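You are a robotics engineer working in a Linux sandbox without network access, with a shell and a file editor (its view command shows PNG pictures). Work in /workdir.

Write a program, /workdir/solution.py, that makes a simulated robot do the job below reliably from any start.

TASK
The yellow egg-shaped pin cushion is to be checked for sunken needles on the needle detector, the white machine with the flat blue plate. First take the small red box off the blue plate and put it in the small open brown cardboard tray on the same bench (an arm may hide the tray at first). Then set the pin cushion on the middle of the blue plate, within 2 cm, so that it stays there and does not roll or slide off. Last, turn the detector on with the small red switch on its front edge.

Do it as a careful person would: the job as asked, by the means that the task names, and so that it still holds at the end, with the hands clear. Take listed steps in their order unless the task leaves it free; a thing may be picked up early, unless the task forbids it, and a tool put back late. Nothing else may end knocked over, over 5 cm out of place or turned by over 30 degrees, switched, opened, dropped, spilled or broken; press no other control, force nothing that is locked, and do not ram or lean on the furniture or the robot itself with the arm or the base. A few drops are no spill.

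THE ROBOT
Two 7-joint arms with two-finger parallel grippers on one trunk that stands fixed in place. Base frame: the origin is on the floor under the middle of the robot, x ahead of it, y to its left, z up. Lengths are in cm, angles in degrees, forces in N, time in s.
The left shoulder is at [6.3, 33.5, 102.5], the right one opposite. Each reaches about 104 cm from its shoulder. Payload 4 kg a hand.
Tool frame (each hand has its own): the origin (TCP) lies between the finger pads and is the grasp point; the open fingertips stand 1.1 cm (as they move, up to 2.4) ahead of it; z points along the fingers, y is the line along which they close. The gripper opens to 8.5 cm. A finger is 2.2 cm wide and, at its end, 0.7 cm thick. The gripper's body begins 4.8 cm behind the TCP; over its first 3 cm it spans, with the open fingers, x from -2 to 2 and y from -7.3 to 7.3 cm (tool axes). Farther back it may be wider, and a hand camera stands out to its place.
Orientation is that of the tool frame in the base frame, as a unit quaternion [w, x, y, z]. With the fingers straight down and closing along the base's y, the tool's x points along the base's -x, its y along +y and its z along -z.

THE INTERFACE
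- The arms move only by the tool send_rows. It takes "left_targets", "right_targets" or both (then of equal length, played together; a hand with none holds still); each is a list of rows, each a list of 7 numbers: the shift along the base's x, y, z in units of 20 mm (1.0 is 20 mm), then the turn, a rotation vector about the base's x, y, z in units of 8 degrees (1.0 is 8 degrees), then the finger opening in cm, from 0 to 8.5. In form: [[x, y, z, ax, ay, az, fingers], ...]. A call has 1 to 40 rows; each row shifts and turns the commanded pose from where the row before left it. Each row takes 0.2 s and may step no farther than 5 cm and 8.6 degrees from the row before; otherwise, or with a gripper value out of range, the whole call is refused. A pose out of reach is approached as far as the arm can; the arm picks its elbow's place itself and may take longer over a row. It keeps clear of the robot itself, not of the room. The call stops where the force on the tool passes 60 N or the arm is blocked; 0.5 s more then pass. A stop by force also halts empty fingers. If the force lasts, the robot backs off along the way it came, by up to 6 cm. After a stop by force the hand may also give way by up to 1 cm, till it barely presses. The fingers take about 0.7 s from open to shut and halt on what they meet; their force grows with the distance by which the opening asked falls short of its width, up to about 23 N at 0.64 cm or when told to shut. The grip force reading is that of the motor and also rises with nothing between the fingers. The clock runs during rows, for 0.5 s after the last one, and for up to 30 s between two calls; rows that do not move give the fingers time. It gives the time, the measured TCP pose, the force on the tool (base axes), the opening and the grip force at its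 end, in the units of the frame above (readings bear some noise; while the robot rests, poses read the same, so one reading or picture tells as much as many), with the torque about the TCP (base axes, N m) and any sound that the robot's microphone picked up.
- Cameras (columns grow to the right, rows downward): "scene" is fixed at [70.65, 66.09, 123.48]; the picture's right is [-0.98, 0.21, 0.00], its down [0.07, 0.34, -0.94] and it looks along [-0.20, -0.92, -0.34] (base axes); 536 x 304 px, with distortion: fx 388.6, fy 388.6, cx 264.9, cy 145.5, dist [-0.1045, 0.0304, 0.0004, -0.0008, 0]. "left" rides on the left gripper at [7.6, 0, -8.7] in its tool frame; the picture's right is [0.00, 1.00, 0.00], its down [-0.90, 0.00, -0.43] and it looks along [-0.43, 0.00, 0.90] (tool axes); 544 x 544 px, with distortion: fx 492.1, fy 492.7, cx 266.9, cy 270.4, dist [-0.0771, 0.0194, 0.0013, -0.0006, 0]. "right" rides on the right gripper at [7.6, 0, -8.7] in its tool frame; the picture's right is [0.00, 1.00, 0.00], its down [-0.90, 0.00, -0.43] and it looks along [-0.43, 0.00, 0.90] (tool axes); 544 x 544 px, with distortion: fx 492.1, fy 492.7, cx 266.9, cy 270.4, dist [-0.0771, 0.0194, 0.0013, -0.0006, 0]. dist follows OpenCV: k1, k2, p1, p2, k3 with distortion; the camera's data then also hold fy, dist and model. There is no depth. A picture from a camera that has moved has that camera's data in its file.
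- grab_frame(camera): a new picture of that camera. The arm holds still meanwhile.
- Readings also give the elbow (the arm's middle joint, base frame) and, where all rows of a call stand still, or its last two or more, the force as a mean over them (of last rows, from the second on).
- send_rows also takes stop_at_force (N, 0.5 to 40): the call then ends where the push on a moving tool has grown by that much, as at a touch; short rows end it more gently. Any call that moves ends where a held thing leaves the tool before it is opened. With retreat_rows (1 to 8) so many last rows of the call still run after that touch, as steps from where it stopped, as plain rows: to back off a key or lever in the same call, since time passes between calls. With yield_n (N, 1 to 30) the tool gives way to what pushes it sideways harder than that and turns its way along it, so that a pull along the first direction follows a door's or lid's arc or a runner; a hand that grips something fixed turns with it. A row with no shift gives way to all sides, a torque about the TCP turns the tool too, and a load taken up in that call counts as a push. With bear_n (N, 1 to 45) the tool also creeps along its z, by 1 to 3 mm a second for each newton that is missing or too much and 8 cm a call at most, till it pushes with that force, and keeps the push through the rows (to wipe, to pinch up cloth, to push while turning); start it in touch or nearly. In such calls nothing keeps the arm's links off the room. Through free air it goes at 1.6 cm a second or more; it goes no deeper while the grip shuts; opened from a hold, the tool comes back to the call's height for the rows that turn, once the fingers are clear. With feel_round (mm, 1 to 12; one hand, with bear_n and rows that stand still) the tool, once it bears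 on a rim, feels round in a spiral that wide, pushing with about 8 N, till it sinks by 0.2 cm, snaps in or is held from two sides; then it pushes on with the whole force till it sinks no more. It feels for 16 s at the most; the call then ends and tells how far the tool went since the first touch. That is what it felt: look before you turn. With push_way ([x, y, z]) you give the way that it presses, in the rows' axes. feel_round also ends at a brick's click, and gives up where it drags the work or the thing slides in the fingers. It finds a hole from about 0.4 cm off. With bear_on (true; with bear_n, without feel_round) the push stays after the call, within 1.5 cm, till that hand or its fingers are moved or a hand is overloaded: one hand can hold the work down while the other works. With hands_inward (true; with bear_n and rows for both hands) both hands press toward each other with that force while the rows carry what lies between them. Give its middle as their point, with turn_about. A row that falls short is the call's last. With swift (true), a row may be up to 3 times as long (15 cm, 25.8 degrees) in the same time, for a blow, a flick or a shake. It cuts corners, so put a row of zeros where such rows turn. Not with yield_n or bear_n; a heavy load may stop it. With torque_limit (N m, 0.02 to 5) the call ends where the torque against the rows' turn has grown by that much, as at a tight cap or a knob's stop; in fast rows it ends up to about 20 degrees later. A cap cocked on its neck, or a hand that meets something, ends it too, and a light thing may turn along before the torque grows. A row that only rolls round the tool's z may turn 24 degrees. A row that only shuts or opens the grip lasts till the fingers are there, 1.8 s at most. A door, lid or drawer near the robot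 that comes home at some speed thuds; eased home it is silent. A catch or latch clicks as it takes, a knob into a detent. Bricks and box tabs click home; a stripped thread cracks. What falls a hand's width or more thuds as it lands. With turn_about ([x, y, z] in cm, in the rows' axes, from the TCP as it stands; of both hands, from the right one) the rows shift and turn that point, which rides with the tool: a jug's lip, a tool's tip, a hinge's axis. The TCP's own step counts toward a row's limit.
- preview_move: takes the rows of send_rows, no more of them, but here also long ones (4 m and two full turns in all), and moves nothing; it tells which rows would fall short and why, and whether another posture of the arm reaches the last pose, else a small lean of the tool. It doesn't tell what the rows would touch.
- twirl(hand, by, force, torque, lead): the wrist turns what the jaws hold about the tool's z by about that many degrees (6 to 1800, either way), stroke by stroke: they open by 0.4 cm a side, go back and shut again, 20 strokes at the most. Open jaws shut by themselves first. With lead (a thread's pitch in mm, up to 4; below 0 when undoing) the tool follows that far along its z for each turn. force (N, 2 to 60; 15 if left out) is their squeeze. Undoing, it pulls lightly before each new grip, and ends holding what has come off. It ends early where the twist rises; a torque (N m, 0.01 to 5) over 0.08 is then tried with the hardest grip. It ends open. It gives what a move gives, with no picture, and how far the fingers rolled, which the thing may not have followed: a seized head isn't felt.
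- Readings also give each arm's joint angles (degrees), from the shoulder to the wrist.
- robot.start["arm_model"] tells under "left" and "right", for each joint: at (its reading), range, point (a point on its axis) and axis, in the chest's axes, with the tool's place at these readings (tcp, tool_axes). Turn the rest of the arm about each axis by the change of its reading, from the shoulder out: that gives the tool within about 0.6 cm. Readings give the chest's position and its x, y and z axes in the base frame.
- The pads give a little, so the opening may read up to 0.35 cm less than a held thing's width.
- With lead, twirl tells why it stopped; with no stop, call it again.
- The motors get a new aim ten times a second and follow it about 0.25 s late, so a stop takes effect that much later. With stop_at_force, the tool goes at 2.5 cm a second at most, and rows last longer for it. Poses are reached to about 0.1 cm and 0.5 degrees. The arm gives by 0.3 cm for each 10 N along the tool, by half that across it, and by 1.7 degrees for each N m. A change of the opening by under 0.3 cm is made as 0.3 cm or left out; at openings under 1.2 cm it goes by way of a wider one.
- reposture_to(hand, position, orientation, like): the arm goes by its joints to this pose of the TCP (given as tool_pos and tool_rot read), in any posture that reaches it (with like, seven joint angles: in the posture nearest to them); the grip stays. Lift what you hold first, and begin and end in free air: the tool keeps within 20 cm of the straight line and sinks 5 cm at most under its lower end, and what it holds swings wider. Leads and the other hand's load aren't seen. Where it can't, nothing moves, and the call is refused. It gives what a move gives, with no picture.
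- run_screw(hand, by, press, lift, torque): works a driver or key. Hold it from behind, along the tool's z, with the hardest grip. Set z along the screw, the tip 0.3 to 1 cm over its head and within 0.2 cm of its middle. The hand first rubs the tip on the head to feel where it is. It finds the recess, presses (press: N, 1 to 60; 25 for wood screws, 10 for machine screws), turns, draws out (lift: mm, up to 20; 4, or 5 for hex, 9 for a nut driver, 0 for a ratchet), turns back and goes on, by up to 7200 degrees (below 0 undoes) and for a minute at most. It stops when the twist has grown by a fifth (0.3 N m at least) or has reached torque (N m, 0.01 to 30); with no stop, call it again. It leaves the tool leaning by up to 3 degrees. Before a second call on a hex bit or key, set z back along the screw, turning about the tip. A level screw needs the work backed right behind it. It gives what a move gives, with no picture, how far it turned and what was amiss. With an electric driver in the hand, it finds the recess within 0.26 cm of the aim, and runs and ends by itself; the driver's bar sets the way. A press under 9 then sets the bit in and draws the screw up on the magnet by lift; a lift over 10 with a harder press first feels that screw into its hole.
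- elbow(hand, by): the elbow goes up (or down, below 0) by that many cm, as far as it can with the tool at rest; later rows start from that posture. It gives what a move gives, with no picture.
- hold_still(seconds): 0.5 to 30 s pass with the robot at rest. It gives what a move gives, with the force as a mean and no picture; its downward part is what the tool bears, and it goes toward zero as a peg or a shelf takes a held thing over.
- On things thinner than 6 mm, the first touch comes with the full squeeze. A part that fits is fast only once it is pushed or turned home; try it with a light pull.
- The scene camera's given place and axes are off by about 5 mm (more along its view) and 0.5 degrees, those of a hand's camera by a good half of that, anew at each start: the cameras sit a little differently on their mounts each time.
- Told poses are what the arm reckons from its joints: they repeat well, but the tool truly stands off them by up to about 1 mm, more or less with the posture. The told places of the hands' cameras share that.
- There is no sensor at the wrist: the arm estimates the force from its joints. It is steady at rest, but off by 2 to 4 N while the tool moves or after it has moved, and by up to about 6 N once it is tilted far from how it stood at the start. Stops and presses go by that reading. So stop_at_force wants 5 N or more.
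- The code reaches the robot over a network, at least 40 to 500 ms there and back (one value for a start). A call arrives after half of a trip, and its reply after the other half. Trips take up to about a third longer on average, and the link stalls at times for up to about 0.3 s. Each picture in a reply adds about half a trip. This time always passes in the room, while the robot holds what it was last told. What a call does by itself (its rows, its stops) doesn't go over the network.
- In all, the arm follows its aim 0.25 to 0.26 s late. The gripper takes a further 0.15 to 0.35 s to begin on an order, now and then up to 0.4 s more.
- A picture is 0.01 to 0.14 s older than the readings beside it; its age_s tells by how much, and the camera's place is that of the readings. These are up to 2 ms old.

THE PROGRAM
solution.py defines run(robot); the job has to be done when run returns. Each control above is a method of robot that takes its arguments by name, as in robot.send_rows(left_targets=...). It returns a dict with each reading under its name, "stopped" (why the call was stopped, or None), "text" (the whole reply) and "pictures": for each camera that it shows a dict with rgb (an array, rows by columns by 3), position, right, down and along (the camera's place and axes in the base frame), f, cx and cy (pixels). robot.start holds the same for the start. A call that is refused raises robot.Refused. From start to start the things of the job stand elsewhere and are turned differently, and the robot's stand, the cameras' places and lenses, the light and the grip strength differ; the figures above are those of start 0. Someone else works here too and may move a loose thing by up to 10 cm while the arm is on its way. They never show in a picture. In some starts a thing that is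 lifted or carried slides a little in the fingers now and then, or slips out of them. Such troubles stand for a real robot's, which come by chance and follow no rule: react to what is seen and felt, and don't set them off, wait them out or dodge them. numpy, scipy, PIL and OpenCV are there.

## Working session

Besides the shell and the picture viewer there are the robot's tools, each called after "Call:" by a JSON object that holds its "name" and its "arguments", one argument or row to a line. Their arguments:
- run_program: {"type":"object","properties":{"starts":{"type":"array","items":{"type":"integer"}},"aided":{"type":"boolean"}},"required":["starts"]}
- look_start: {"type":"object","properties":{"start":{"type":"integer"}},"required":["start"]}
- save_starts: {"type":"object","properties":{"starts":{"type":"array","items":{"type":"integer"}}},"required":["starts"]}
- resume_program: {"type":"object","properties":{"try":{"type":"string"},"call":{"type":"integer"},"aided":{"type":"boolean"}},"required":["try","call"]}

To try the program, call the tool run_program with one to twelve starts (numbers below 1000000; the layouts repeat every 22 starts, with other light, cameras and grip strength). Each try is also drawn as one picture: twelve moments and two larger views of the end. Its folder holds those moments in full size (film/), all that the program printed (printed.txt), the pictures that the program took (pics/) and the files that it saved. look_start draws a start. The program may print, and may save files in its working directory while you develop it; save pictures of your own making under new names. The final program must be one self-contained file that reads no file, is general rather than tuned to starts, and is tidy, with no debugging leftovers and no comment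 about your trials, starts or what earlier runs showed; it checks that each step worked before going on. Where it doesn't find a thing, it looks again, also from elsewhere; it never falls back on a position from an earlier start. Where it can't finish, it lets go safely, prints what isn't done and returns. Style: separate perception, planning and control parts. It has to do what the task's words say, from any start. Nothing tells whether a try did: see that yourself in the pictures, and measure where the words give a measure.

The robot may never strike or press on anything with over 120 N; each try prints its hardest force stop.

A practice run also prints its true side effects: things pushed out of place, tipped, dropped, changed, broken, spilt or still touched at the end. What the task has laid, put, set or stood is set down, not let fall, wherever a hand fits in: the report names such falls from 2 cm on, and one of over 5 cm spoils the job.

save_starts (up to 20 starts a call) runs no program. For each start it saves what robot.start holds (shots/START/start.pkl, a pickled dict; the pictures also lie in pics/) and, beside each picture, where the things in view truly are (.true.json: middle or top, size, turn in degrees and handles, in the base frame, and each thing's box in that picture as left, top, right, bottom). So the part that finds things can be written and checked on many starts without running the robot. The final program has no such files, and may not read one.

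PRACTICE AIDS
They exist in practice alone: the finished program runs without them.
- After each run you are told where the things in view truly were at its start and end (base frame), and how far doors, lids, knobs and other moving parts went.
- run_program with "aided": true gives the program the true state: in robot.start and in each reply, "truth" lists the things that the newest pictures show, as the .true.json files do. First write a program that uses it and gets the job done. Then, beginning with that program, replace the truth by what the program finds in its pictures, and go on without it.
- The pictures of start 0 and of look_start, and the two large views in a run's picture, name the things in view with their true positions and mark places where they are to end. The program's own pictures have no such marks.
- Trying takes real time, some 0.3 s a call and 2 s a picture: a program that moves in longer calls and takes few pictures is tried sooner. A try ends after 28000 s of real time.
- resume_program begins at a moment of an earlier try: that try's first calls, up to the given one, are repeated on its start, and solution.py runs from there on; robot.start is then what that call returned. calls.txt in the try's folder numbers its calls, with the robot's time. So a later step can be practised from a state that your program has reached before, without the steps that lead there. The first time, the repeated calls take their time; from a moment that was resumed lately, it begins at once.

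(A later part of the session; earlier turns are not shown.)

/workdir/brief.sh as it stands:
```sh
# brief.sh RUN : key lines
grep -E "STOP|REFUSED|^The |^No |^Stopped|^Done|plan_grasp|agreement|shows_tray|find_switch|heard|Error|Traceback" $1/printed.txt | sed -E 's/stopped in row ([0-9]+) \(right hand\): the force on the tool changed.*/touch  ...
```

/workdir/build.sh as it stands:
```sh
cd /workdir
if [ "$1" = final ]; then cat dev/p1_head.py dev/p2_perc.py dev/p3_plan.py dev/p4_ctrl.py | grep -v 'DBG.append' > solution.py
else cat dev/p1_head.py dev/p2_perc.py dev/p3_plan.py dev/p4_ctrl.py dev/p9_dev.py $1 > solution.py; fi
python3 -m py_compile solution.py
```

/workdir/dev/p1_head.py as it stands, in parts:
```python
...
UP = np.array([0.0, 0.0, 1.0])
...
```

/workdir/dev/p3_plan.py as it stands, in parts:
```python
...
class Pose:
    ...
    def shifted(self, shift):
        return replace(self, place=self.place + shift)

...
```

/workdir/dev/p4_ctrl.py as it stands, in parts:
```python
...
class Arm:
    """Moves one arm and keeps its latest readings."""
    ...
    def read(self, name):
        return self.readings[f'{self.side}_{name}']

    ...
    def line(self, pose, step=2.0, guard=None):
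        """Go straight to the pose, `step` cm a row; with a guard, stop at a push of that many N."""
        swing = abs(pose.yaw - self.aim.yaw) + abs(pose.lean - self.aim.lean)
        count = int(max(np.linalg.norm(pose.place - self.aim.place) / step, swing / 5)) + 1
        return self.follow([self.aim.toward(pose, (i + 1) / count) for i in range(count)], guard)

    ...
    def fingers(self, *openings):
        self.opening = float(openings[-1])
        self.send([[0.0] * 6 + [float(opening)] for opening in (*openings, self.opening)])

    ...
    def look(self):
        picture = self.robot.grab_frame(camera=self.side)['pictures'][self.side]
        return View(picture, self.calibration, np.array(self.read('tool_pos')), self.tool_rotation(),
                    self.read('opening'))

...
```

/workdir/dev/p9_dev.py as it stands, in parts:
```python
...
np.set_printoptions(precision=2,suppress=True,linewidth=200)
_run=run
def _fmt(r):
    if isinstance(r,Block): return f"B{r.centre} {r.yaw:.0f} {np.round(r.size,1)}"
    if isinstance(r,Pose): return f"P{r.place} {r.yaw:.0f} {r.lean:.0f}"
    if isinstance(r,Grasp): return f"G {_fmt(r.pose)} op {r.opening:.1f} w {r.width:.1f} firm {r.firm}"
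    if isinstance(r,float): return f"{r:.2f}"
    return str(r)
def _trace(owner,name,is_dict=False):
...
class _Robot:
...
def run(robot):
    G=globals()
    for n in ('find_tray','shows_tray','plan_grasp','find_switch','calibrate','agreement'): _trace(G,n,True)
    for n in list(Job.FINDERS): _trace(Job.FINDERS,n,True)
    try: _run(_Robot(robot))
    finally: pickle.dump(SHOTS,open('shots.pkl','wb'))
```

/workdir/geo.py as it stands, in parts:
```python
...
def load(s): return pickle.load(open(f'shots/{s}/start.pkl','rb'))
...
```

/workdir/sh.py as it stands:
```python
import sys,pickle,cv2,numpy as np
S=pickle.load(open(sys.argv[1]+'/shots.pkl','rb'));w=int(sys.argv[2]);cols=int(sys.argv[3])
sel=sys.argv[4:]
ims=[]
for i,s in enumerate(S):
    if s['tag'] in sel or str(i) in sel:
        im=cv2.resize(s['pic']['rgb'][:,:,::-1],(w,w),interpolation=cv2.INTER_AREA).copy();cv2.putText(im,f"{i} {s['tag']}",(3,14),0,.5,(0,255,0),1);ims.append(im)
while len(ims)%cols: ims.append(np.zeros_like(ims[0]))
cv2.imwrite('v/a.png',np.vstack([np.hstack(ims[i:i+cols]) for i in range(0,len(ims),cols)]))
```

```bash
cd /workdir && python3 - <<'E'
p='dev/p9_dev.py';s=open(p).read()
s=s.replace("_run=run\n","""_run=run
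import builtins
_LOG=[]
def print(*a,**k):
    t=' '.join(str(x) for x in a); _LOG.append(t)
    if t.startswith(('The ','No ','Stopped','REFUSED')): builtins.print(t)
""")
s=s.replace("finally: pickle.dump(SHOTS,open('shots.pkl','wb'))","finally: pickle.dump(SHOTS,open('shots.pkl','wb')); open('log.txt','w').write('\\n'.join(_LOG)+'\\n')")
open(p,'w').write(s)
E
sed -i 's#\$1/printed.txt#$(ls $1/log.txt $1/printed.txt 2>/dev/null | head -1)#' brief.sh
for n in 2 3 4 8; do echo == $n; bash brief.sh runs/007_start$n | cut -c1-125; done; grep -E "^6[4-9] |^70 " runs/007_start3/printed.txt | cut -c1-200
```

```text
== 2
Done: find the detector.
    plan_grasp G P[ 78.22 -40.12  85.58] -0 16 op 8.5 w 6.0 firm True 
    plan_grasp G P[ 78.23 -40.14  85.58] -0 16 op 8.5 w 6.0 firm True 
    agreement 0.00 
The box is no longer between the fingers.
    plan_grasp G P[ 84.04 -42.11  85.64] 1 24 op 8.5 w 6.0 firm True 
    plan_grasp G P[ 83.99 -42.12  85.64] 1 24 op 8.5 w 6.0 firm True 
    agreement 0.94 
    shows_tray True [(1.01)]
36 send 89.7 [64.18, -1.25, 80.8] F [0.7, 0.7, 1.1] op 5.87 27.3 E [ 40. -25. 126.] STOP touch r16
Done: put the red box in the tray.
    plan_grasp G P[ 59.01 -17.78  80.83] 11 15 op 8.5 w 7.0 firm True 
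    plan_grasp G P[ 59.01 -17.82  80.83] 11 15 op 8.5 w 7.0 firm True 
    agreement 0.97 
49 send 116.8 [59.0, -17.75, 85.51] F [0.2, -0.2, 0.2] op 5.0 0.1 E [ 27. -18. 136.] STOP stopped in row 7 (right hand): the 
    agreement 0.70 
52 send 119.4 [59.02, -17.79, 86.97] F [1.0, -1.3, 0.3] op 3.8 0.0 E [ 26. -18. 136.] STOP stopped in row 3 (right hand): the
    agreement 0.61 
The cushion slipped out of the fingers.
    plan_grasp G P[ 59.36 -17.55  80.83] 10 15 op 8.5 w 7.0 firm True 
    plan_grasp G P[ 59.34 -17.57  80.83] 10 15 op 8.5 w 7.0 firm True 
    agreement 0.97 
68 send 151.3 [78.57, -40.01, 86.19] F [0.8, -0.9, 1.5] op 5.21 6.0 E [ 42. -29. 124.] STOP touch r15
Done: set the pin cushion on the middle of the plate.
    find_switch (array([ 59.67, -50.11,  79.95]), False) ((0.09), (1.01))
85 send 196.4 [60.04, -50.05, 83.09] F [0.0, 0.6, 0.2] op 3.15 0.0 E [ 45. -34. 119.]  ['heard: click']
    find_switch (array([ 59.74, -50.07,  81.81]), True) ((0.13), (1.03))
Done: turn the detector on.
Done: make sure that the pin cushion has stayed in place.
== 3
Done: find the detector.
    plan_grasp G P[ 72.92 -40.02  85.69] 1 16 op 8.5 w 6.0 firm True 
    plan_grasp G P[ 72.96 -40.06  85.69] 0 16 op 8.5 w 6.0 firm True 
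    agreement 0.00 
The box is no longer between the fingers.
    plan_grasp G P[ 65.75 -39.18  85.69] -3 16 op 8.5 w 6.0 firm True 
    plan_grasp G P[ 65.82 -39.22  85.69] -4 16 op 8.5 w 6.0 firm True 
    agreement 0.92 
    shows_tray True [(0.93)]
36 send 90.4 [57.51, -2.02, 81.06] F [-0.9, -0.2, 1.2] op 5.92 20.1 E [ 25.  -7. 130.] STOP touch r15
Done: put the red box in the tray.
    plan_grasp G P[ 51.   -19.27  80.93] -8 15 op 8.5 w 7.0 firm True 
    plan_grasp G P[ 50.98 -19.31  80.93] -9 15 op 8.5 w 7.0 firm True 
    agreement 0.98 
52 send 124.5 [73.28, -39.91, 86.25] F [0.6, 0.2, 0.2] op 5.27 5.6 E [ 38. -29. 129.] STOP touch r14
Done: set the pin cushion on the middle of the plate.
    find_switch (array([ 54.45, -50.03,  80.05]), False) ((0.15), (1.20))
69 send 174.7 [54.79, -50.02, 83.23] F [-1.1, 0.2, -1.4] op 3.2 0.1 E [ 43. -30. 122.]  ['heard: click']
    find_switch (array([ 54.39, -49.98,  80.05]), False) ((0.16), (1.27))
82 send 217.6 [54.76, -50.03, 83.26] F [-1.1, -1.2, -0.7] op 3.16 0.0 E [ 43. -30. 122.]  ['heard: click']
    find_switch (array([ 54.45, -49.97,  81.91]), True) ((0.27), (0.94))
Done: turn the detector on.
Done: make sure that the pin cushion has stayed in place.
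== 4
Done: find the detector.
    plan_grasp G P[ 73.05 -39.97  85.59] 1 16 op 8.5 w 6.0 firm True 
    plan_grasp G P[ 73.08 -40.04  85.59] -1 16 op 8.5 w 6.0 firm True 
    agreement 0.93 
23 send 71.0 [70.22, -32.93, 89.11] F [1.4, 0.4, -0.3] op 5.24 0.0 E [ 34. -26. 133.] STOP stopped in row 5 (right hand): the
    agreement 0.05 
The box slipped out of the fingers.
    plan_grasp G P[ 72.2  -37.75  85.59] -0 16 op 8.5 w 6.0 firm True 
    plan_grasp G P[ 72.19 -37.83  85.59] -1 16 op 8.5 w 6.0 firm True 
    agreement 0.92 
    shows_tray True [(0.97)]
39 send 106.0 [57.63, -1.96, 81.27] F [2.3, -0.4, 0.1] op 5.84 36.0 E [ 25.  -8. 130.] STOP touch r13
Done: put the red box in the tray.
    plan_grasp G P[ 63.82 -17.52  80.83] 80 15 op 8.5 w 7.0 firm True 
    plan_grasp G P[ 63.79 -17.54  80.83] 78 15 op 8.5 w 7.0 firm True 
    agreement 0.96 
52 send 138.4 [63.85, -17.51, 88.9] F [1.6, -0.1, -1.1] op 4.97 0.0 E [ 34. -23. 132.] STOP stopped in row 11 (right hand): t
    agreement 0.31 
The cushion slipped out of the fingers.
    plan_grasp G P[ 66.42 -17.34  80.83] 50 15 op 8.5 w 7.0 firm True 
    plan_grasp G P[ 66.4  -17.46  80.83] 49 15 op 8.5 w 7.0 firm True 
    agreement 0.98 
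64 send 167.3 [66.39, -17.48, 86.17] F [2.1, 0.5, 0.7] op 5.01 0.0 E [ 34. -22. 132.] STOP stopped in row 8 (right hand): the
    agreement 0.63 
The cushion slipped out of the fingers.
    plan_grasp G P[ 66.63 -18.08  80.83] 40 15 op 8.5 w 7.0 firm True 
    plan_grasp G P[ 66.6  -18.17  80.83] 39 15 op 8.5 w 7.0 firm True 
    agreement 0.98 
80 send 207.6 [73.38, -39.98, 85.87] F [0.6, 1.9, 0.7] op 5.2 5.8 E [ 39. -27. 128.] STOP touch r16
Done: set the pin cushion on the middle of the plate.
    find_switch (array([ 54.55, -50.05,  79.95]), False) ((0.11), (1.13))
97 send 257.9 [54.93, -49.89, 83.27] F [0.1, 0.6, 0.7] op 3.16 0.0 E [ 43. -30. 122.]  ['heard: click']
    find_switch (array([ 54.58, -50.01,  81.81]), True) ((0.18), (1.02))
Done: turn the detector on.
Done: make sure that the pin cushion has stayed in place.
== 8
Done: find the detector.
    plan_grasp G P[ 78.06 -45.26  85.67] 0 16 op 8.5 w 6.0 firm True 
    plan_grasp G P[ 78.12 -45.28  85.67] 0 16 op 8.5 w 6.0 firm True 
    agreement 0.92 
    shows_tray True [(0.72)]
26 send 73.7 [65.49, -6.86, 81.13] F [0.4, 0.0, -0.3] op 5.89 24.3 E [ 31. -10. 128.] STOP touch r15
Done: put the red box in the tray.
    plan_grasp G P[ 68.17 -25.48  80.91] -28 15 op 8.5 w 7.6 firm True 
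    plan_grasp G P[ 68.19 -25.55  80.91] -29 15 op 8.5 w 7.6 firm True 
36 send 92.0 [68.22, -25.47, 83.28] F [-1.5, 2.2, 1.3] op 8.49 0.1 E [ 35. -20. 130.] STOP touch r15
The hand met something on its way down to the cushion.
    plan_grasp G P[ 68.02 -25.47  81.41] -2 15 op 7.9 w 7.0 firm True 
    plan_grasp G P[ 68.05 -25.52  81.41] -3 15 op 7.9 w 7.0 firm True 
44 send 107.2 [67.89, -25.28, 81.7] F [0.2, 2.4, -0.2] op 7.84 0.0 E [ 35. -21. 131.] STOP touch r17
    agreement 0.92 
50 send 119.9 [78.3, -45.42, 87.19] F [-0.4, 2.0, 0.9] op 5.2 6.3 E [ 42. -34. 125.] STOP touch r12
51 send 121.5 [78.24, -45.38, 87.16] F [-0.1, 0.0, 1.6] op 5.2 6.4 E [ 42. -34. 125.] STOP touch r5
Done: set the pin cushion on the middle of the plate.
    find_switch (array([ 59.56, -55.23,  80.03]), False) ((0.11), (1.14))
    find_switch (array([ 59.53, -55.24,  81.89]), True) ((0.44), (0.71))
Done: turn the detector on.
Done: make sure that the pin cushion has stayed in place.
64 send 156.4 [52.83, -45.11, 93.16] F [-0.2, 1.1, -0.4] op 3.2 0.1 E [ 23. -29. 141.]  
65 repo 158.6 [50.31, -50.12, 89.89] F [0.4, 2.8, 0.1] op 3.2 0.0 E [ 25. -31. 140.]  
66 send 162.9 [53.77, -50.08, 81.66] F [0.0, 0.6, -0.8] op 3.2 0.0 E [ 32. -34. 135.]  
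67 send 169.3 [53.76, -50.03, 81.66] F [0.2, 1.9, -1.2] op 1.39 4.6 E [ 32. -34. 135.]  
68 send 172.8 [54.79, -50.02, 83.22] F [-0.2, 0.4, -6.2] op 1.39 4.4 E [ 43. -30. 122.]  
69 send 174.7 [54.79, -50.02, 83.23] F [-1.1, 0.2, -1.4] op 3.2 0.1 E [ 43. -30. 122.]  ['heard: click']
70 send 175.9 [53.8, -50.05, 85.36] F [-1.4, -1.1, -1.5] op 3.2 0.0 E [ 42. -30. 124.]  
```

```bash
cd /workdir; f(){ grep -E "^($2) " runs/007_start$1/printed.txt | sed -E 's/ switch\[[^ ]* [^ ]* [^]]*\][^ ]*//; s/ E \[[^]]*\]//' | cut -c1-230; }; echo 2; f 2 "4[5-9]|5[0-6]"; echo 4; f 4 "2[1-8]|5[0-6]|6[2-9]"; echo 8; f 8 "3[4-9]|4[0-9]|5[0-6]"; cat runs/007_start3/calls.txt | sed -n 64,72p | cut -c1-200
```

```text
2
45 send 107.4 [58.99, -17.79, 90.92] F [1.4, -0.2, 1.1] op 8.51 0.1  
46 send 112.1 [59.02, -17.88, 80.88] F [0.7, 0.2, 1.2] op 8.51 0.1  
47 PIC17 box[64.2, -0.6, 79.4]-3.0/0 cushion[58.9, -17.7, 80.7]102.0/0 tray[63.9, -0.5, 80.5]-3.0/0
48 send 114.9 [59.09, -17.81, 81.26] F [0.1, -0.1, 6.9] op 5.21 8.0  
49 send 116.8 [59.0, -17.75, 85.51] F [0.2, -0.2, 0.2] op 5.0 0.1 STOP stopped in row 7 (right hand): the held thing left the tool; the commanded pose is now the measured one 
50 PIC18 box[64.2, -0.6, 79.4]-3.0/0 cushion[59.3, -17.7, 80.7]103.0/0 tray[63.9, -0.5, 80.5]-3.0/0
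51 send 118.5 [59.07, -17.81, 85.7] F [0.6, -0.1, 2.5] op 3.84 1.7  
52 send 119.4 [59.02, -17.79, 86.97] F [1.0, -1.3, 0.3] op 3.8 0.0 STOP stopped in row 3 (right hand): the held thing left the tool; the commanded pose is now the measured one 
53 PIC19 box[64.2, -0.6, 79.4]-3.0/0 cushion[59.2, -17.5, 80.7]101.0/0 tray[63.9, -0.5, 80.5]-3.0/0
54 send 121.1 [59.02, -17.79, 86.97] F [1.1, -1.2, 0.1] op 2.6 0.1  
55 send 123.2 [58.95, -17.78, 97.03] F [1.0, 0.0, 0.8] op 2.6 0.0  
56 send 125.1 [58.96, -17.79, 96.99] F [1.0, -0.1, 0.9] op 8.51 0.1  
4
21 send 67.4 [73.06, -40.05, 85.64] F [2.7, 0.8, 3.1] op 5.88 36.2  
22 send 69.3 [73.05, -40.11, 89.07] F [1.2, 0.6, 0.4] op 5.88 35.7  
23 send 71.0 [70.22, -32.93, 89.11] F [1.4, 0.4, -0.3] op 5.24 0.0 STOP stopped in row 5 (right hand): the held thing left the tool; the commanded pose is now the measured one 
24 PIC9 box[72.6, -37.8, 84.1]-90.0/0 cushion[63.9, -17.6, 80.7]-12.0/0 tray[58.0, -2.0, 80.5]-90.0/0
25 send 73.9 [70.2, -32.97, 99.17] F [1.1, 0.6, -0.9] op 5.24 0.0  
26 send 75.8 [70.22, -32.95, 99.13] F [1.1, 0.6, -0.8] op 8.52 0.0  
27 repo 77.7 [69.72, -40.05, 106.0] F [1.7, 0.2, -0.2] op 8.52 0.0  
28 PIC10 box[72.6, -37.8, 84.1]-90.0/0 cushion[63.9, -17.6, 80.7]-12.0/0
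50 PIC17 box[58.1, -2.0, 79.4]-90.0/0 cushion[63.9, -17.6, 80.7]-12.0/0 tray[58.0, -2.0, 80.5]-90.0/0
51 send 135.0 [63.9, -17.56, 81.29] F [-0.1, -0.4, 6.9] op 5.01 9.6  
52 send 138.4 [63.85, -17.51, 88.9] F [1.6, -0.1, -1.1] op 4.97 0.0 STOP stopped in row 11 (right hand): the held thing left the tool; the commanded pose is now the measured one 
53 PIC18 box[58.1, -2.0, 79.4]-90.0/0 cushion[66.5, -17.5, 80.7]-40.0/0 tray[58.0, -2.0, 80.5]-90.0/0
54 send 141.4 [63.87, -17.5, 98.99] F [1.1, 0.6, -0.9] op 5.04 0.0  
55 send 143.1 [63.86, -17.48, 98.96] F [1.1, 0.4, -0.7] op 8.52 0.1  
56 repo 148.7 [60.09, -17.57, 102.66] F [1.7, -0.1, 0.8] op 8.52 0.0  
62 PIC21 box[58.1, -2.0, 79.4]-90.0/0 cushion[66.5, -17.5, 80.7]-40.0/0 tray[58.0, -2.0, 80.5]-90.0/0
63 send 165.1 [66.42, -17.47, 81.23] F [-0.7, 0.2, 7.0] op 5.2 8.5  
64 send 167.3 [66.39, -17.48, 86.17] F [2.1, 0.5, 0.7] op 5.01 0.0 STOP stopped in row 8 (right hand): the held thing left the tool; the commanded pose is now the measured one 
65 PIC22 box[58.1, -2.0, 79.4]-90.0/0 cushion[66.7, -18.2, 80.7]-49.0/0 tray[58.0, -2.0, 80.5]-90.0/0
66 send 169.7 [66.39, -17.48, 86.15] F [2.2, 0.4, 0.5] op 3.8 0.0  
67 send 172.0 [66.39, -17.47, 96.17] F [0.2, 0.0, -0.3] op 3.8 0.0  
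68 send 173.9 [66.39, -17.48, 96.17] F [0.1, -0.2, 0.1] op 8.52 0.1  
69 repo 178.1 [62.7, -17.44, 102.64] F [1.5, 0.0, 1.2] op 8.52 0.1  
8
34 PIC12 box[65.9, -6.8, 79.4]-96.0/0 cushion[68.2, -25.3, 80.7]-92.0/0 tray[65.8, -6.6, 80.5]-95.0/0
35 send 87.8 [68.19, -25.49, 90.93] F [-1.0, -0.2, -0.1] op 8.49 0.0  
36 send 92.0 [68.22, -25.47, 83.28] F [-1.5, 2.2, 1.3] op 8.49 0.1 STOP stopped in row 15 (right hand): the force on the tool changed by as much as was asked; the commanded pose now lies on the row's li 
37 send 93.9 [68.06, -25.6, 90.95] F [-0.8, 1.2, -0.6] op 8.49 0.0  
38 repo 96.7 [64.44, -25.57, 102.69] F [-0.4, 1.7, -0.6] op 8.49 0.0  
39 PIC13 box[65.9, -6.8, 79.4]-96.0/0 cushion[68.2, -25.3, 80.7]-92.0/0 tray[65.8, -6.6, 80.5]-95.0/0
40 repo 99.2 [68.08, -25.49, 91.43] F [-0.2, 0.9, -0.4] op 8.49 0.1  
41 PIC14 box[65.9, -6.8, 79.4]-96.0/0 cushion[68.2, -25.3, 80.7]-92.0/0 tray[65.8, -6.6, 80.5]-95.0/0
42 send 101.4 [68.05, -25.46, 91.47] F [-0.3, 0.5, 0.6] op 7.89 0.2  
43 send 102.2 [67.99, -25.44, 91.4] F [-0.4, 1.9, 0.2] op 7.89 0.2  
44 send 107.2 [67.89, -25.28, 81.7] F [0.2, 2.4, -0.2] op 7.84 0.0 STOP stopped in row 17 (right hand): the force on the tool changed by as much as was asked; the commanded pose now lies on the row's li 
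45 PIC15 box[65.9, -6.8, 79.4]-96.0/0 cushion[68.2, -25.3, 80.7]-92.0/0 tray[65.8, -6.6, 80.5]-95.0/0
46 send 109.7 [68.04, -25.55, 82.2] F [-1.9, 2.2, 3.7] op 5.2 7.8  
47 send 112.3 [67.96, -25.49, 89.54] F [0.1, 1.3, -1.0] op 5.2 6.4  
48 send 115.5 [78.24, -45.36, 89.47] F [-1.0, 1.1, -0.2] op 5.2 6.2  
49 send 116.8 [78.28, -45.36, 88.22] F [0.4, -0.3, 1.1] op 5.2 6.3  
50 send 119.9 [78.3, -45.42, 87.19] F [-0.4, 2.0, 0.9] op 5.2 6.3 STOP stopped in row 12 (right hand): the force on the tool changed by as much as was asked; the commanded pose now lies on the row's li 
51 send 121.5 [78.24, -45.38, 87.16] F [-0.1, 0.0, 1.6] op 5.2 6.4 STOP stopped in row 5 (right hand): the force on the tool changed by as much as was asked; the commanded pose now lies on the row's lin 
52 send 124.1 [78.24, -45.4, 87.13] F [0.0, 1.1, -0.7] op 7.89 0.0  
53 send 126.2 [78.23, -45.41, 97.2] F [-0.3, 2.4, -1.9] op 7.89 0.0  
54 send 127.6 [78.24, -45.4, 97.17] F [-0.5, 1.7, -0.9] op 8.49 0.1  
55 repo 129.6 [74.24, -45.21, 104.97] F [0.9, -0.8, -0.5] op 8.49 0.0  
56 PIC16 box[65.9, -6.8, 79.4]-96.0/0 cushion[78.5, -45.4, 85.7]-98.0/0
64 156.4 s send_rows
65 158.6 s reposture_to
66 162.9 s send_rows
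67 169.3 s send_rows
68 172.8 s send_rows
69 174.7 s send_rows
70 175.9 s send_rows
71 178.0 s send_rows
72 180.1 s send_rows
```

```bash
cd /workdir && python3 - <<'E'
import pickle,cv2,numpy as np
ims=[]
for run,idx in ((2,(17,18,19)),(4,(17,18,22)),(8,(12,15,21)),(3,(21,23,25))):
    S=pickle.load(open(f'runs/007_start{run}/shots.pkl','rb'))
    for i in idx:
        im=cv2.resize(S[i]['pic']['rgb'][:,:,::-1],(300,300),interpolation=cv2.INTER_AREA).copy();cv2.putText(im,f"s{run} {i}",(3,14),0,.5,(0,255,0),1);ims.append(im)
cv2.imwrite('v/a.png',np.vstack([np.hstack(ims[i:i+3]) for i in range(0,12,3)]))
E
grep -E "^(5[0-9]|6[0-9]|7[0-4]) " runs/007_start3/printed.txt | grep -v PIC | sed -n '12,22p' | cut -c1-120; grep -h "^48 send\|^4[0-9] send" runs/007_start{1,5,6,7}/printed.txt | grep -E "op [45]\." | cut -c1-100
```

```text
65 repo 158.6 [50.31, -50.12, 89.89] F [0.4, 2.8, 0.1] op 3.2 0.0 E [ 25. -31. 140.]  
66 send 162.9 [53.77, -50.08, 81.66] F [0.0, 0.6, -0.8] op 3.2 0.0 E [ 32. -34. 135.]  
67 send 169.3 [53.76, -50.03, 81.66] F [0.2, 1.9, -1.2] op 1.39 4.6 E [ 32. -34. 135.]  
68 send 172.8 [54.79, -50.02, 83.22] F [-0.2, 0.4, -6.2] op 1.39 4.4 E [ 43. -30. 122.]  
69 send 174.7 [54.79, -50.02, 83.23] F [-1.1, 0.2, -1.4] op 3.2 0.1 E [ 43. -30. 122.]  ['heard: click']
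70 send 175.9 [53.8, -50.05, 85.36] F [-1.4, -1.1, -1.5] op 3.2 0.0 E [ 42. -30. 124.]  
71 send 178.0 [50.28, -50.05, 91.98] F [-1.3, 1.6, -0.1] op 3.2 0.0 E [ 28. -29. 138.]  
72 send 180.1 [50.28, -50.06, 92.01] F [-1.3, 0.2, 0.1] op 8.47 0.0 E [ 28. -29. 138.]  
73 repo 191.1 [48.7, -41.94, 92.89] F [-1.2, 1.5, -0.6] op 8.47 0.0 E [ 19. -16. 139.]  
42 send 116.2 [55.63, -17.67, 80.85] F [0.7, -0.7, -0.4] op 4.93 21.9 E [ 27. -16. 135.]  
43 send 119.3 [55.64, -17.72, 88.93] F [1.4, -0.8, -0.1] op 4.99 7.0 E [ 23. -17. 138.]  
44 send 123.3 [73.56, -40.0, 88.92] F [1.1, -0.8, -0.6] op 4.99 6.4 E [ 38. -27. 129.]  
45 send 124.8 [73.6, -39.97, 87.65] F [0.1, -0.7, 0.2] op 4.99 6.5 E [ 39. -27. 128.]  
46 send 128.9 [73.6, -39.95, 85.93] F [0.1, -0.1, 2.4] op 5.05 7.0 E [ 39. -27. 128.] STOP stopped i
40 send 119.0 [73.59, -39.84, 88.92] F [-0.1, -0.6, -0.5] op 5.21 5.6 E [ 37. -37. 131.]  
41 send 120.4 [73.59, -39.86, 87.64] F [-0.1, -0.6, 0.4] op 5.21 6.3 E [ 37. -37. 130.]  
42 send 123.9 [73.61, -39.9, 86.26] F [-0.5, -0.9, 1.7] op 5.21 6.5 E [ 38. -37. 130.] STOP stopped 
40 send 110.8 [73.54, -39.96, 88.89] F [-0.1, 1.1, 1.3] op 5.4 7.5 E [ 37. -35. 131.]  
41 send 112.2 [73.57, -40.03, 87.67] F [-0.2, 1.0, 2.9] op 5.4 6.4 E [ 37. -35. 130.]  
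42 send 115.8 [73.6, -39.95, 86.31] F [-0.2, 0.3, 3.1] op 5.4 7.4 E [ 38. -35. 130.] STOP stopped in
43 send 117.6 [73.62, -40.02, 86.23] F [-0.4, 0.8, 2.4] op 5.4 7.8 E [ 38. -35. 130.] STOP stopped i
40 send 102.4 [73.2, -40.09, 89.19] F [-0.5, 0.6, -0.9] op 5.29 5.7 E [ 38. -28. 129.]  
41 send 103.6 [73.21, -40.08, 88.02] F [0.0, 2.3, 1.5] op 5.29 5.7 E [ 38. -28. 129.]  
42 send 106.6 [73.32, -40.06, 86.96] F [-0.5, 0.0, 1.4] op 5.24 6.0 E [ 39. -27. 128.] STOP stopped 
43 send 109.0 [73.28, -40.11, 86.45] F [-0.7, -0.2, 1.2] op 5.29 6.7 E [ 39. -27. 128.] STOP stopped
```

View /workdir/v/a.png

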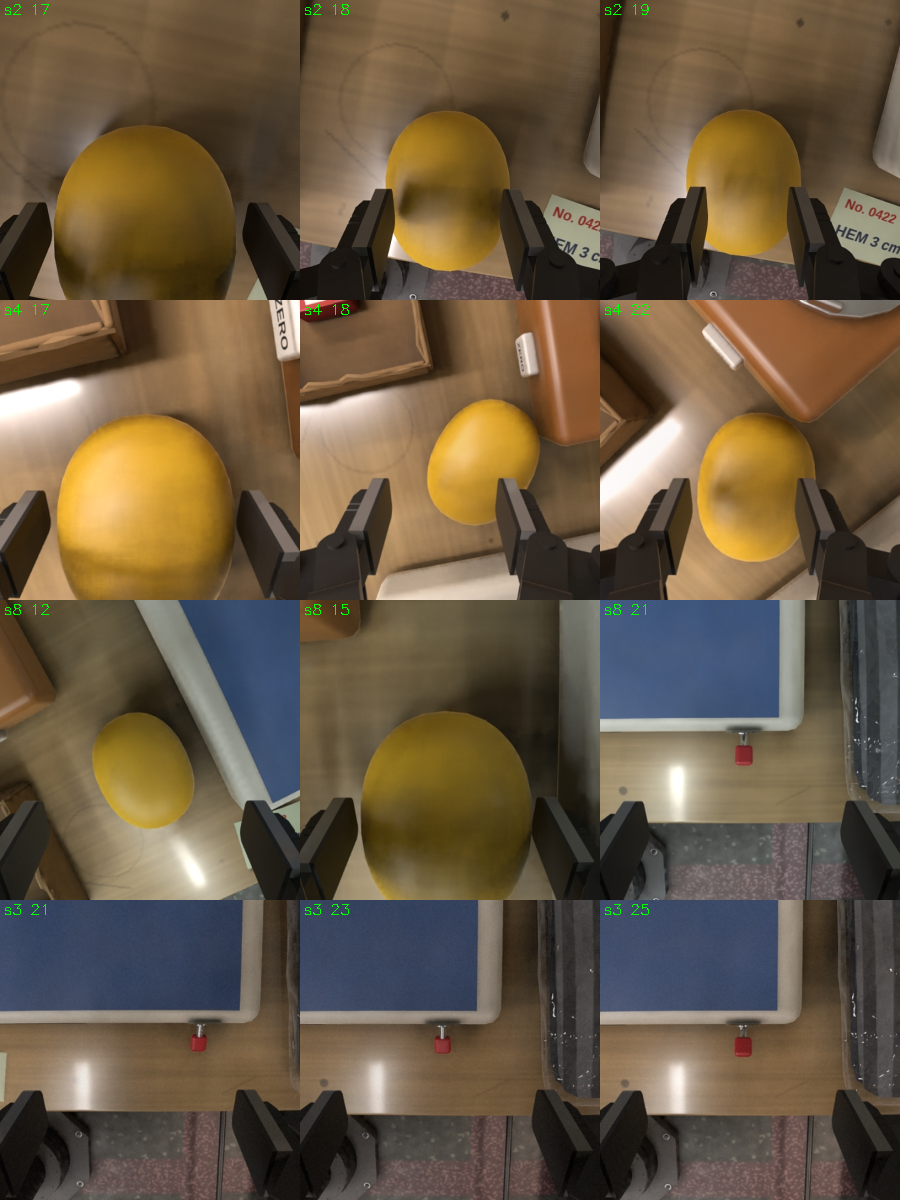

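```bash
cd /workdir && cat > dev/x_lift.py <<'E'

def run(robot):
    r=_Robot(robot); arm=Arm(r,'right')
    builtins.print(list(robot.start.keys()))
    arm.fingers(7.3,6.15,5.0); arm.look()
    for i in range(7):
        arm.line(arm.aim.shifted(1.2*UP),step=0.8); arm.look()
    builtins.print('\n'.join(re.sub(r' (box|tray|switch)\[[^]]*\]\S*','',x)[:150] for x in _LOG))
import re
E
bash build.sh dev/x_lift.py; python3 sh.py runs/007_start8 400 2 17 23; for n in 1 3 5 6 7; do grep -B0 -A1 "agreement 0.9[5-9]" runs/007_start$n/printed.txt | grep send | cut -c1-90; done
```

```text
42 send 116.2 [55.63, -17.67, 80.85] F [0.7, -0.7, -0.4] op 4.93 21.9 E [ 27. -16. 135.]  
48 send 112.8 [50.97, -19.33, 81.25] F [-0.7, 0.4, 6.5] op 5.41 9.3 E [ 24. -17. 136.]  
38 send 112.1 [60.51, -16.68, 81.22] F [1.0, -0.1, 6.3] op 5.24 6.5 E [ 32. -13. 128.]  
38 send 104.0 [62.05, -17.44, 81.34] F [-2.1, 0.9, 10.1] op 5.63 12.6 E [ 32. -14. 130.]  
38 send 95.6 [56.51, -18.18, 81.59] F [-1.4, -0.4, 7.5] op 5.24 8.1 E [ 28. -18. 135.]  
```

Call:
{"name": "resume_program", "arguments": {
  "try": "007_start2",
  "call": 47,
  "aided": true
}}

```text
start 2: the program ran to its end; ended at 126 s after 16 calls; force stops 0; side effects: yellow lid is still touched; picture: runs/008_start2/film.png
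truly, at the start (base frame, cm): hook box middle [78.5, -40.0, 84.1], turned -90.0 degrees; bits tray top [63.9, -0.5, 78.5], turned -3.0 degrees; pin cushion middle [58.9, -17.7, 80.7], turned 102.0 degrees; needle detector plate top [78.5, -40.0, 83.0], turned -90.0 degrees; needle detector power switch middle [59.9, -50.0, 80.1], turned to -0.0 degrees (shut 0.0, open 50.0); jacket on a hanger middle [27.7, -72.1, 109.1], turned -92.0 degrees; jacket on a hanger middle [19.6, -72.2, 109.1], turned -89.0 degrees; skirt on a hanger middle [13.6, -72.1, 112.9], turned -90.0 degrees; bits tray middle [63.9, -0.5, 80.5], turned -3.0 degrees; skirt on a hanger middle [7.7, -72.0, 112.9], turned -88.0 degrees; empty spool middle [61.0, 13.0, 79.2], turned -90.0 degrees; work ticket middle [56.5, -28.0, 78.1], its own corners [[54.5, -24.2, 78.0], [53.5, -31.1, 78.0], [58.5, -31.8, 78.0], [59.5, -24.9, 78.0]], 100% lying open; shirt button middle [59.3, 20.8, 78.5], turned -43.0 degrees; skirt on a hanger middle [2.4, -72.1, 112.9], turned -90.0 degrees; blazer button middle [62.7, 20.8, 78.5], turned -60.0 degrees
truly, at the end (base frame, cm): hook box middle [64.2, -0.6, 79.4], turned -3.0 degrees; bits tray top [63.9, -0.5, 78.5], turned -3.0 degrees; pin cushion middle [59.1, -17.7, 87.9], turned 103.0 degrees; needle detector plate top [78.5, -40.0, 83.0], turned -90.0 degrees; work ticket middle [56.5, -28.0, 78.1], its own corners [[54.5, -24.2, 78.0], [53.5, -31.1, 78.0], [58.5, -31.8, 78.0], [59.5, -24.9, 78.0]], 100% lying open; ribbon winder zero key middle [75.7, -11.0, 81.0], slid to -0.0 (shut 0.0, open 0.4); bits tray middle [63.9, -0.5, 80.5], turned -3.0 degrees; take-up turntable middle [83.5, -11.0, 83.9], turned to 0.0 degrees (shut 0.0, open 360.0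); ribbon winder middle [83.5, -2.0, 82.7], turned -90.0 degrees; ribbon winder crank middle [86.8, -2.0, 90.5], turned to 0.0 degrees (shut 0.0, open 360.0); empty spool middle [61.0, 13.0, 79.2], turned -90.0 degrees; needle detector middle [83.5, -40.0, 84.2], turned -90.0 degrees; shirt button middle [59.3, 20.8, 78.5], turned -43.0 degrees; blazer button middle [62.7, 20.8, 78.5], turned -60.0 degrees; button dish middle [61.0, 24.0, 78.6], turned -90.0 degrees
truly, parts that move: needle detector power switch turns from 0 (shut) to 50 (open) degrees: -0 at the start, -0 to -0 on the way, -0 at the end; ribbon winder zero key slides from 0 (shut) to 4 (open) mm: -0 at the start, -0 to -0 on the way, -0 at the end; take-up turntable turns from 0 (shut) to 360 (open) degrees: 0 at the start, 0 to 0 on the way, 0 at the end; sixth row fourth notion drawer slides from 0 (shut) to 128 (open) mm: 0 at the start, 0 to 0 on the way, 0 at the end; sixth row fifth notion drawer slides from 0 (shut) to 128 (open) mm: 0 at the start, 0 to 0 on the way, 0 at the end; sixth row third notion drawer slides from 0 (shut) to 128 (open) mm: 0 at the start, 0 to 0 on the way, 0 at the end; ribbon winder crank turns from 0 (shut) to 360 (open) degrees: 0 at the start, 0 to 0 on the way, 0 at the end; fifth row fourth notion drawer slides from 0 (shut) to 128 (open) mm: 0 at the start, 0 to 0 on the way, 0 at the end
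['stopped', 'text', 'time_s', 'left_tool_pos', 'left_tool_rot', 'left_ft_force', 'left_wrist_torque', 'left_opening', 'left_finger_force', 'left_joint angles', 'left_elbow', 'right_tool_pos', 'right_tool_rot', 'right_ft_force', 'right_wrist_torque', 'right_opening', 'right_finger_force', 'right_joint angles', 'right_elbow', 'chest position', 'chest axes', 'taken', 'truth', 'pictures', 'arm_model']
1 send 114.9 [59.07, -17.79, 81.27] F [0.1, -0.1, 6.9] op 5.21 7.3 E [ 29. -18. 134.]  
2 PIC0 cushion[59.1, -17.7, 80.7]102.0/0
3 send 117.4 [59.01, -17.8, 82.27] F [0.6, -0.7, 1.0] op 5.21 6.2 E [ 29. -18. 134.] STOP stopped in row 2 (right hand): the held thing left the tool;
4 PIC1 cushion[59.1, -17.7, 80.8]103.0/0
5 send 118.7 [59.03, -17.82, 83.47] F [1.0, -1.7, -0.2] op 5.21 5.8 E [ 28. -18. 135.]  
6 PIC2 cushion[59.1, -17.7, 81.9]103.0/0
7 send 120.0 [59.01, -17.81, 84.58] F [1.2, 0.9, 0.2] op 5.21 6.0 E [ 28. -18. 135.]  
8 PIC3 cushion[59.1, -17.7, 83.1]103.0/0
9 send 121.3 [58.99, -17.82, 85.86] F [0.7, -0.6, 0.1] op 5.21 6.3 E [ 27. -18. 136.]  
10 PIC4 cushion[59.1, -17.7, 84.3]103.0/0
11 send 122.7 [59.03, -17.85, 87.03] F [1.0, -1.2, 0.1] op 5.21 6.1 E [ 26. -18. 136.]  
12 PIC5 cushion[59.2, -17.8, 85.5]103.0/0
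13 send 124.0 [58.98, -17.81, 88.24] F [0.8, -0.3, 0.7] op 5.21 5.9 E [ 26. -19. 137.]  
14 PIC6 cushion[59.1, -17.7, 86.7]103.0/0
15 send 125.3 [59.02, -17.78, 89.41] F [1.0, 0.9, 0.1] op 5.21 6.6 E [ 25. -19. 137.]  
16 PIC7 cushion[59.1, -17.7, 87.9]103.0/0
```

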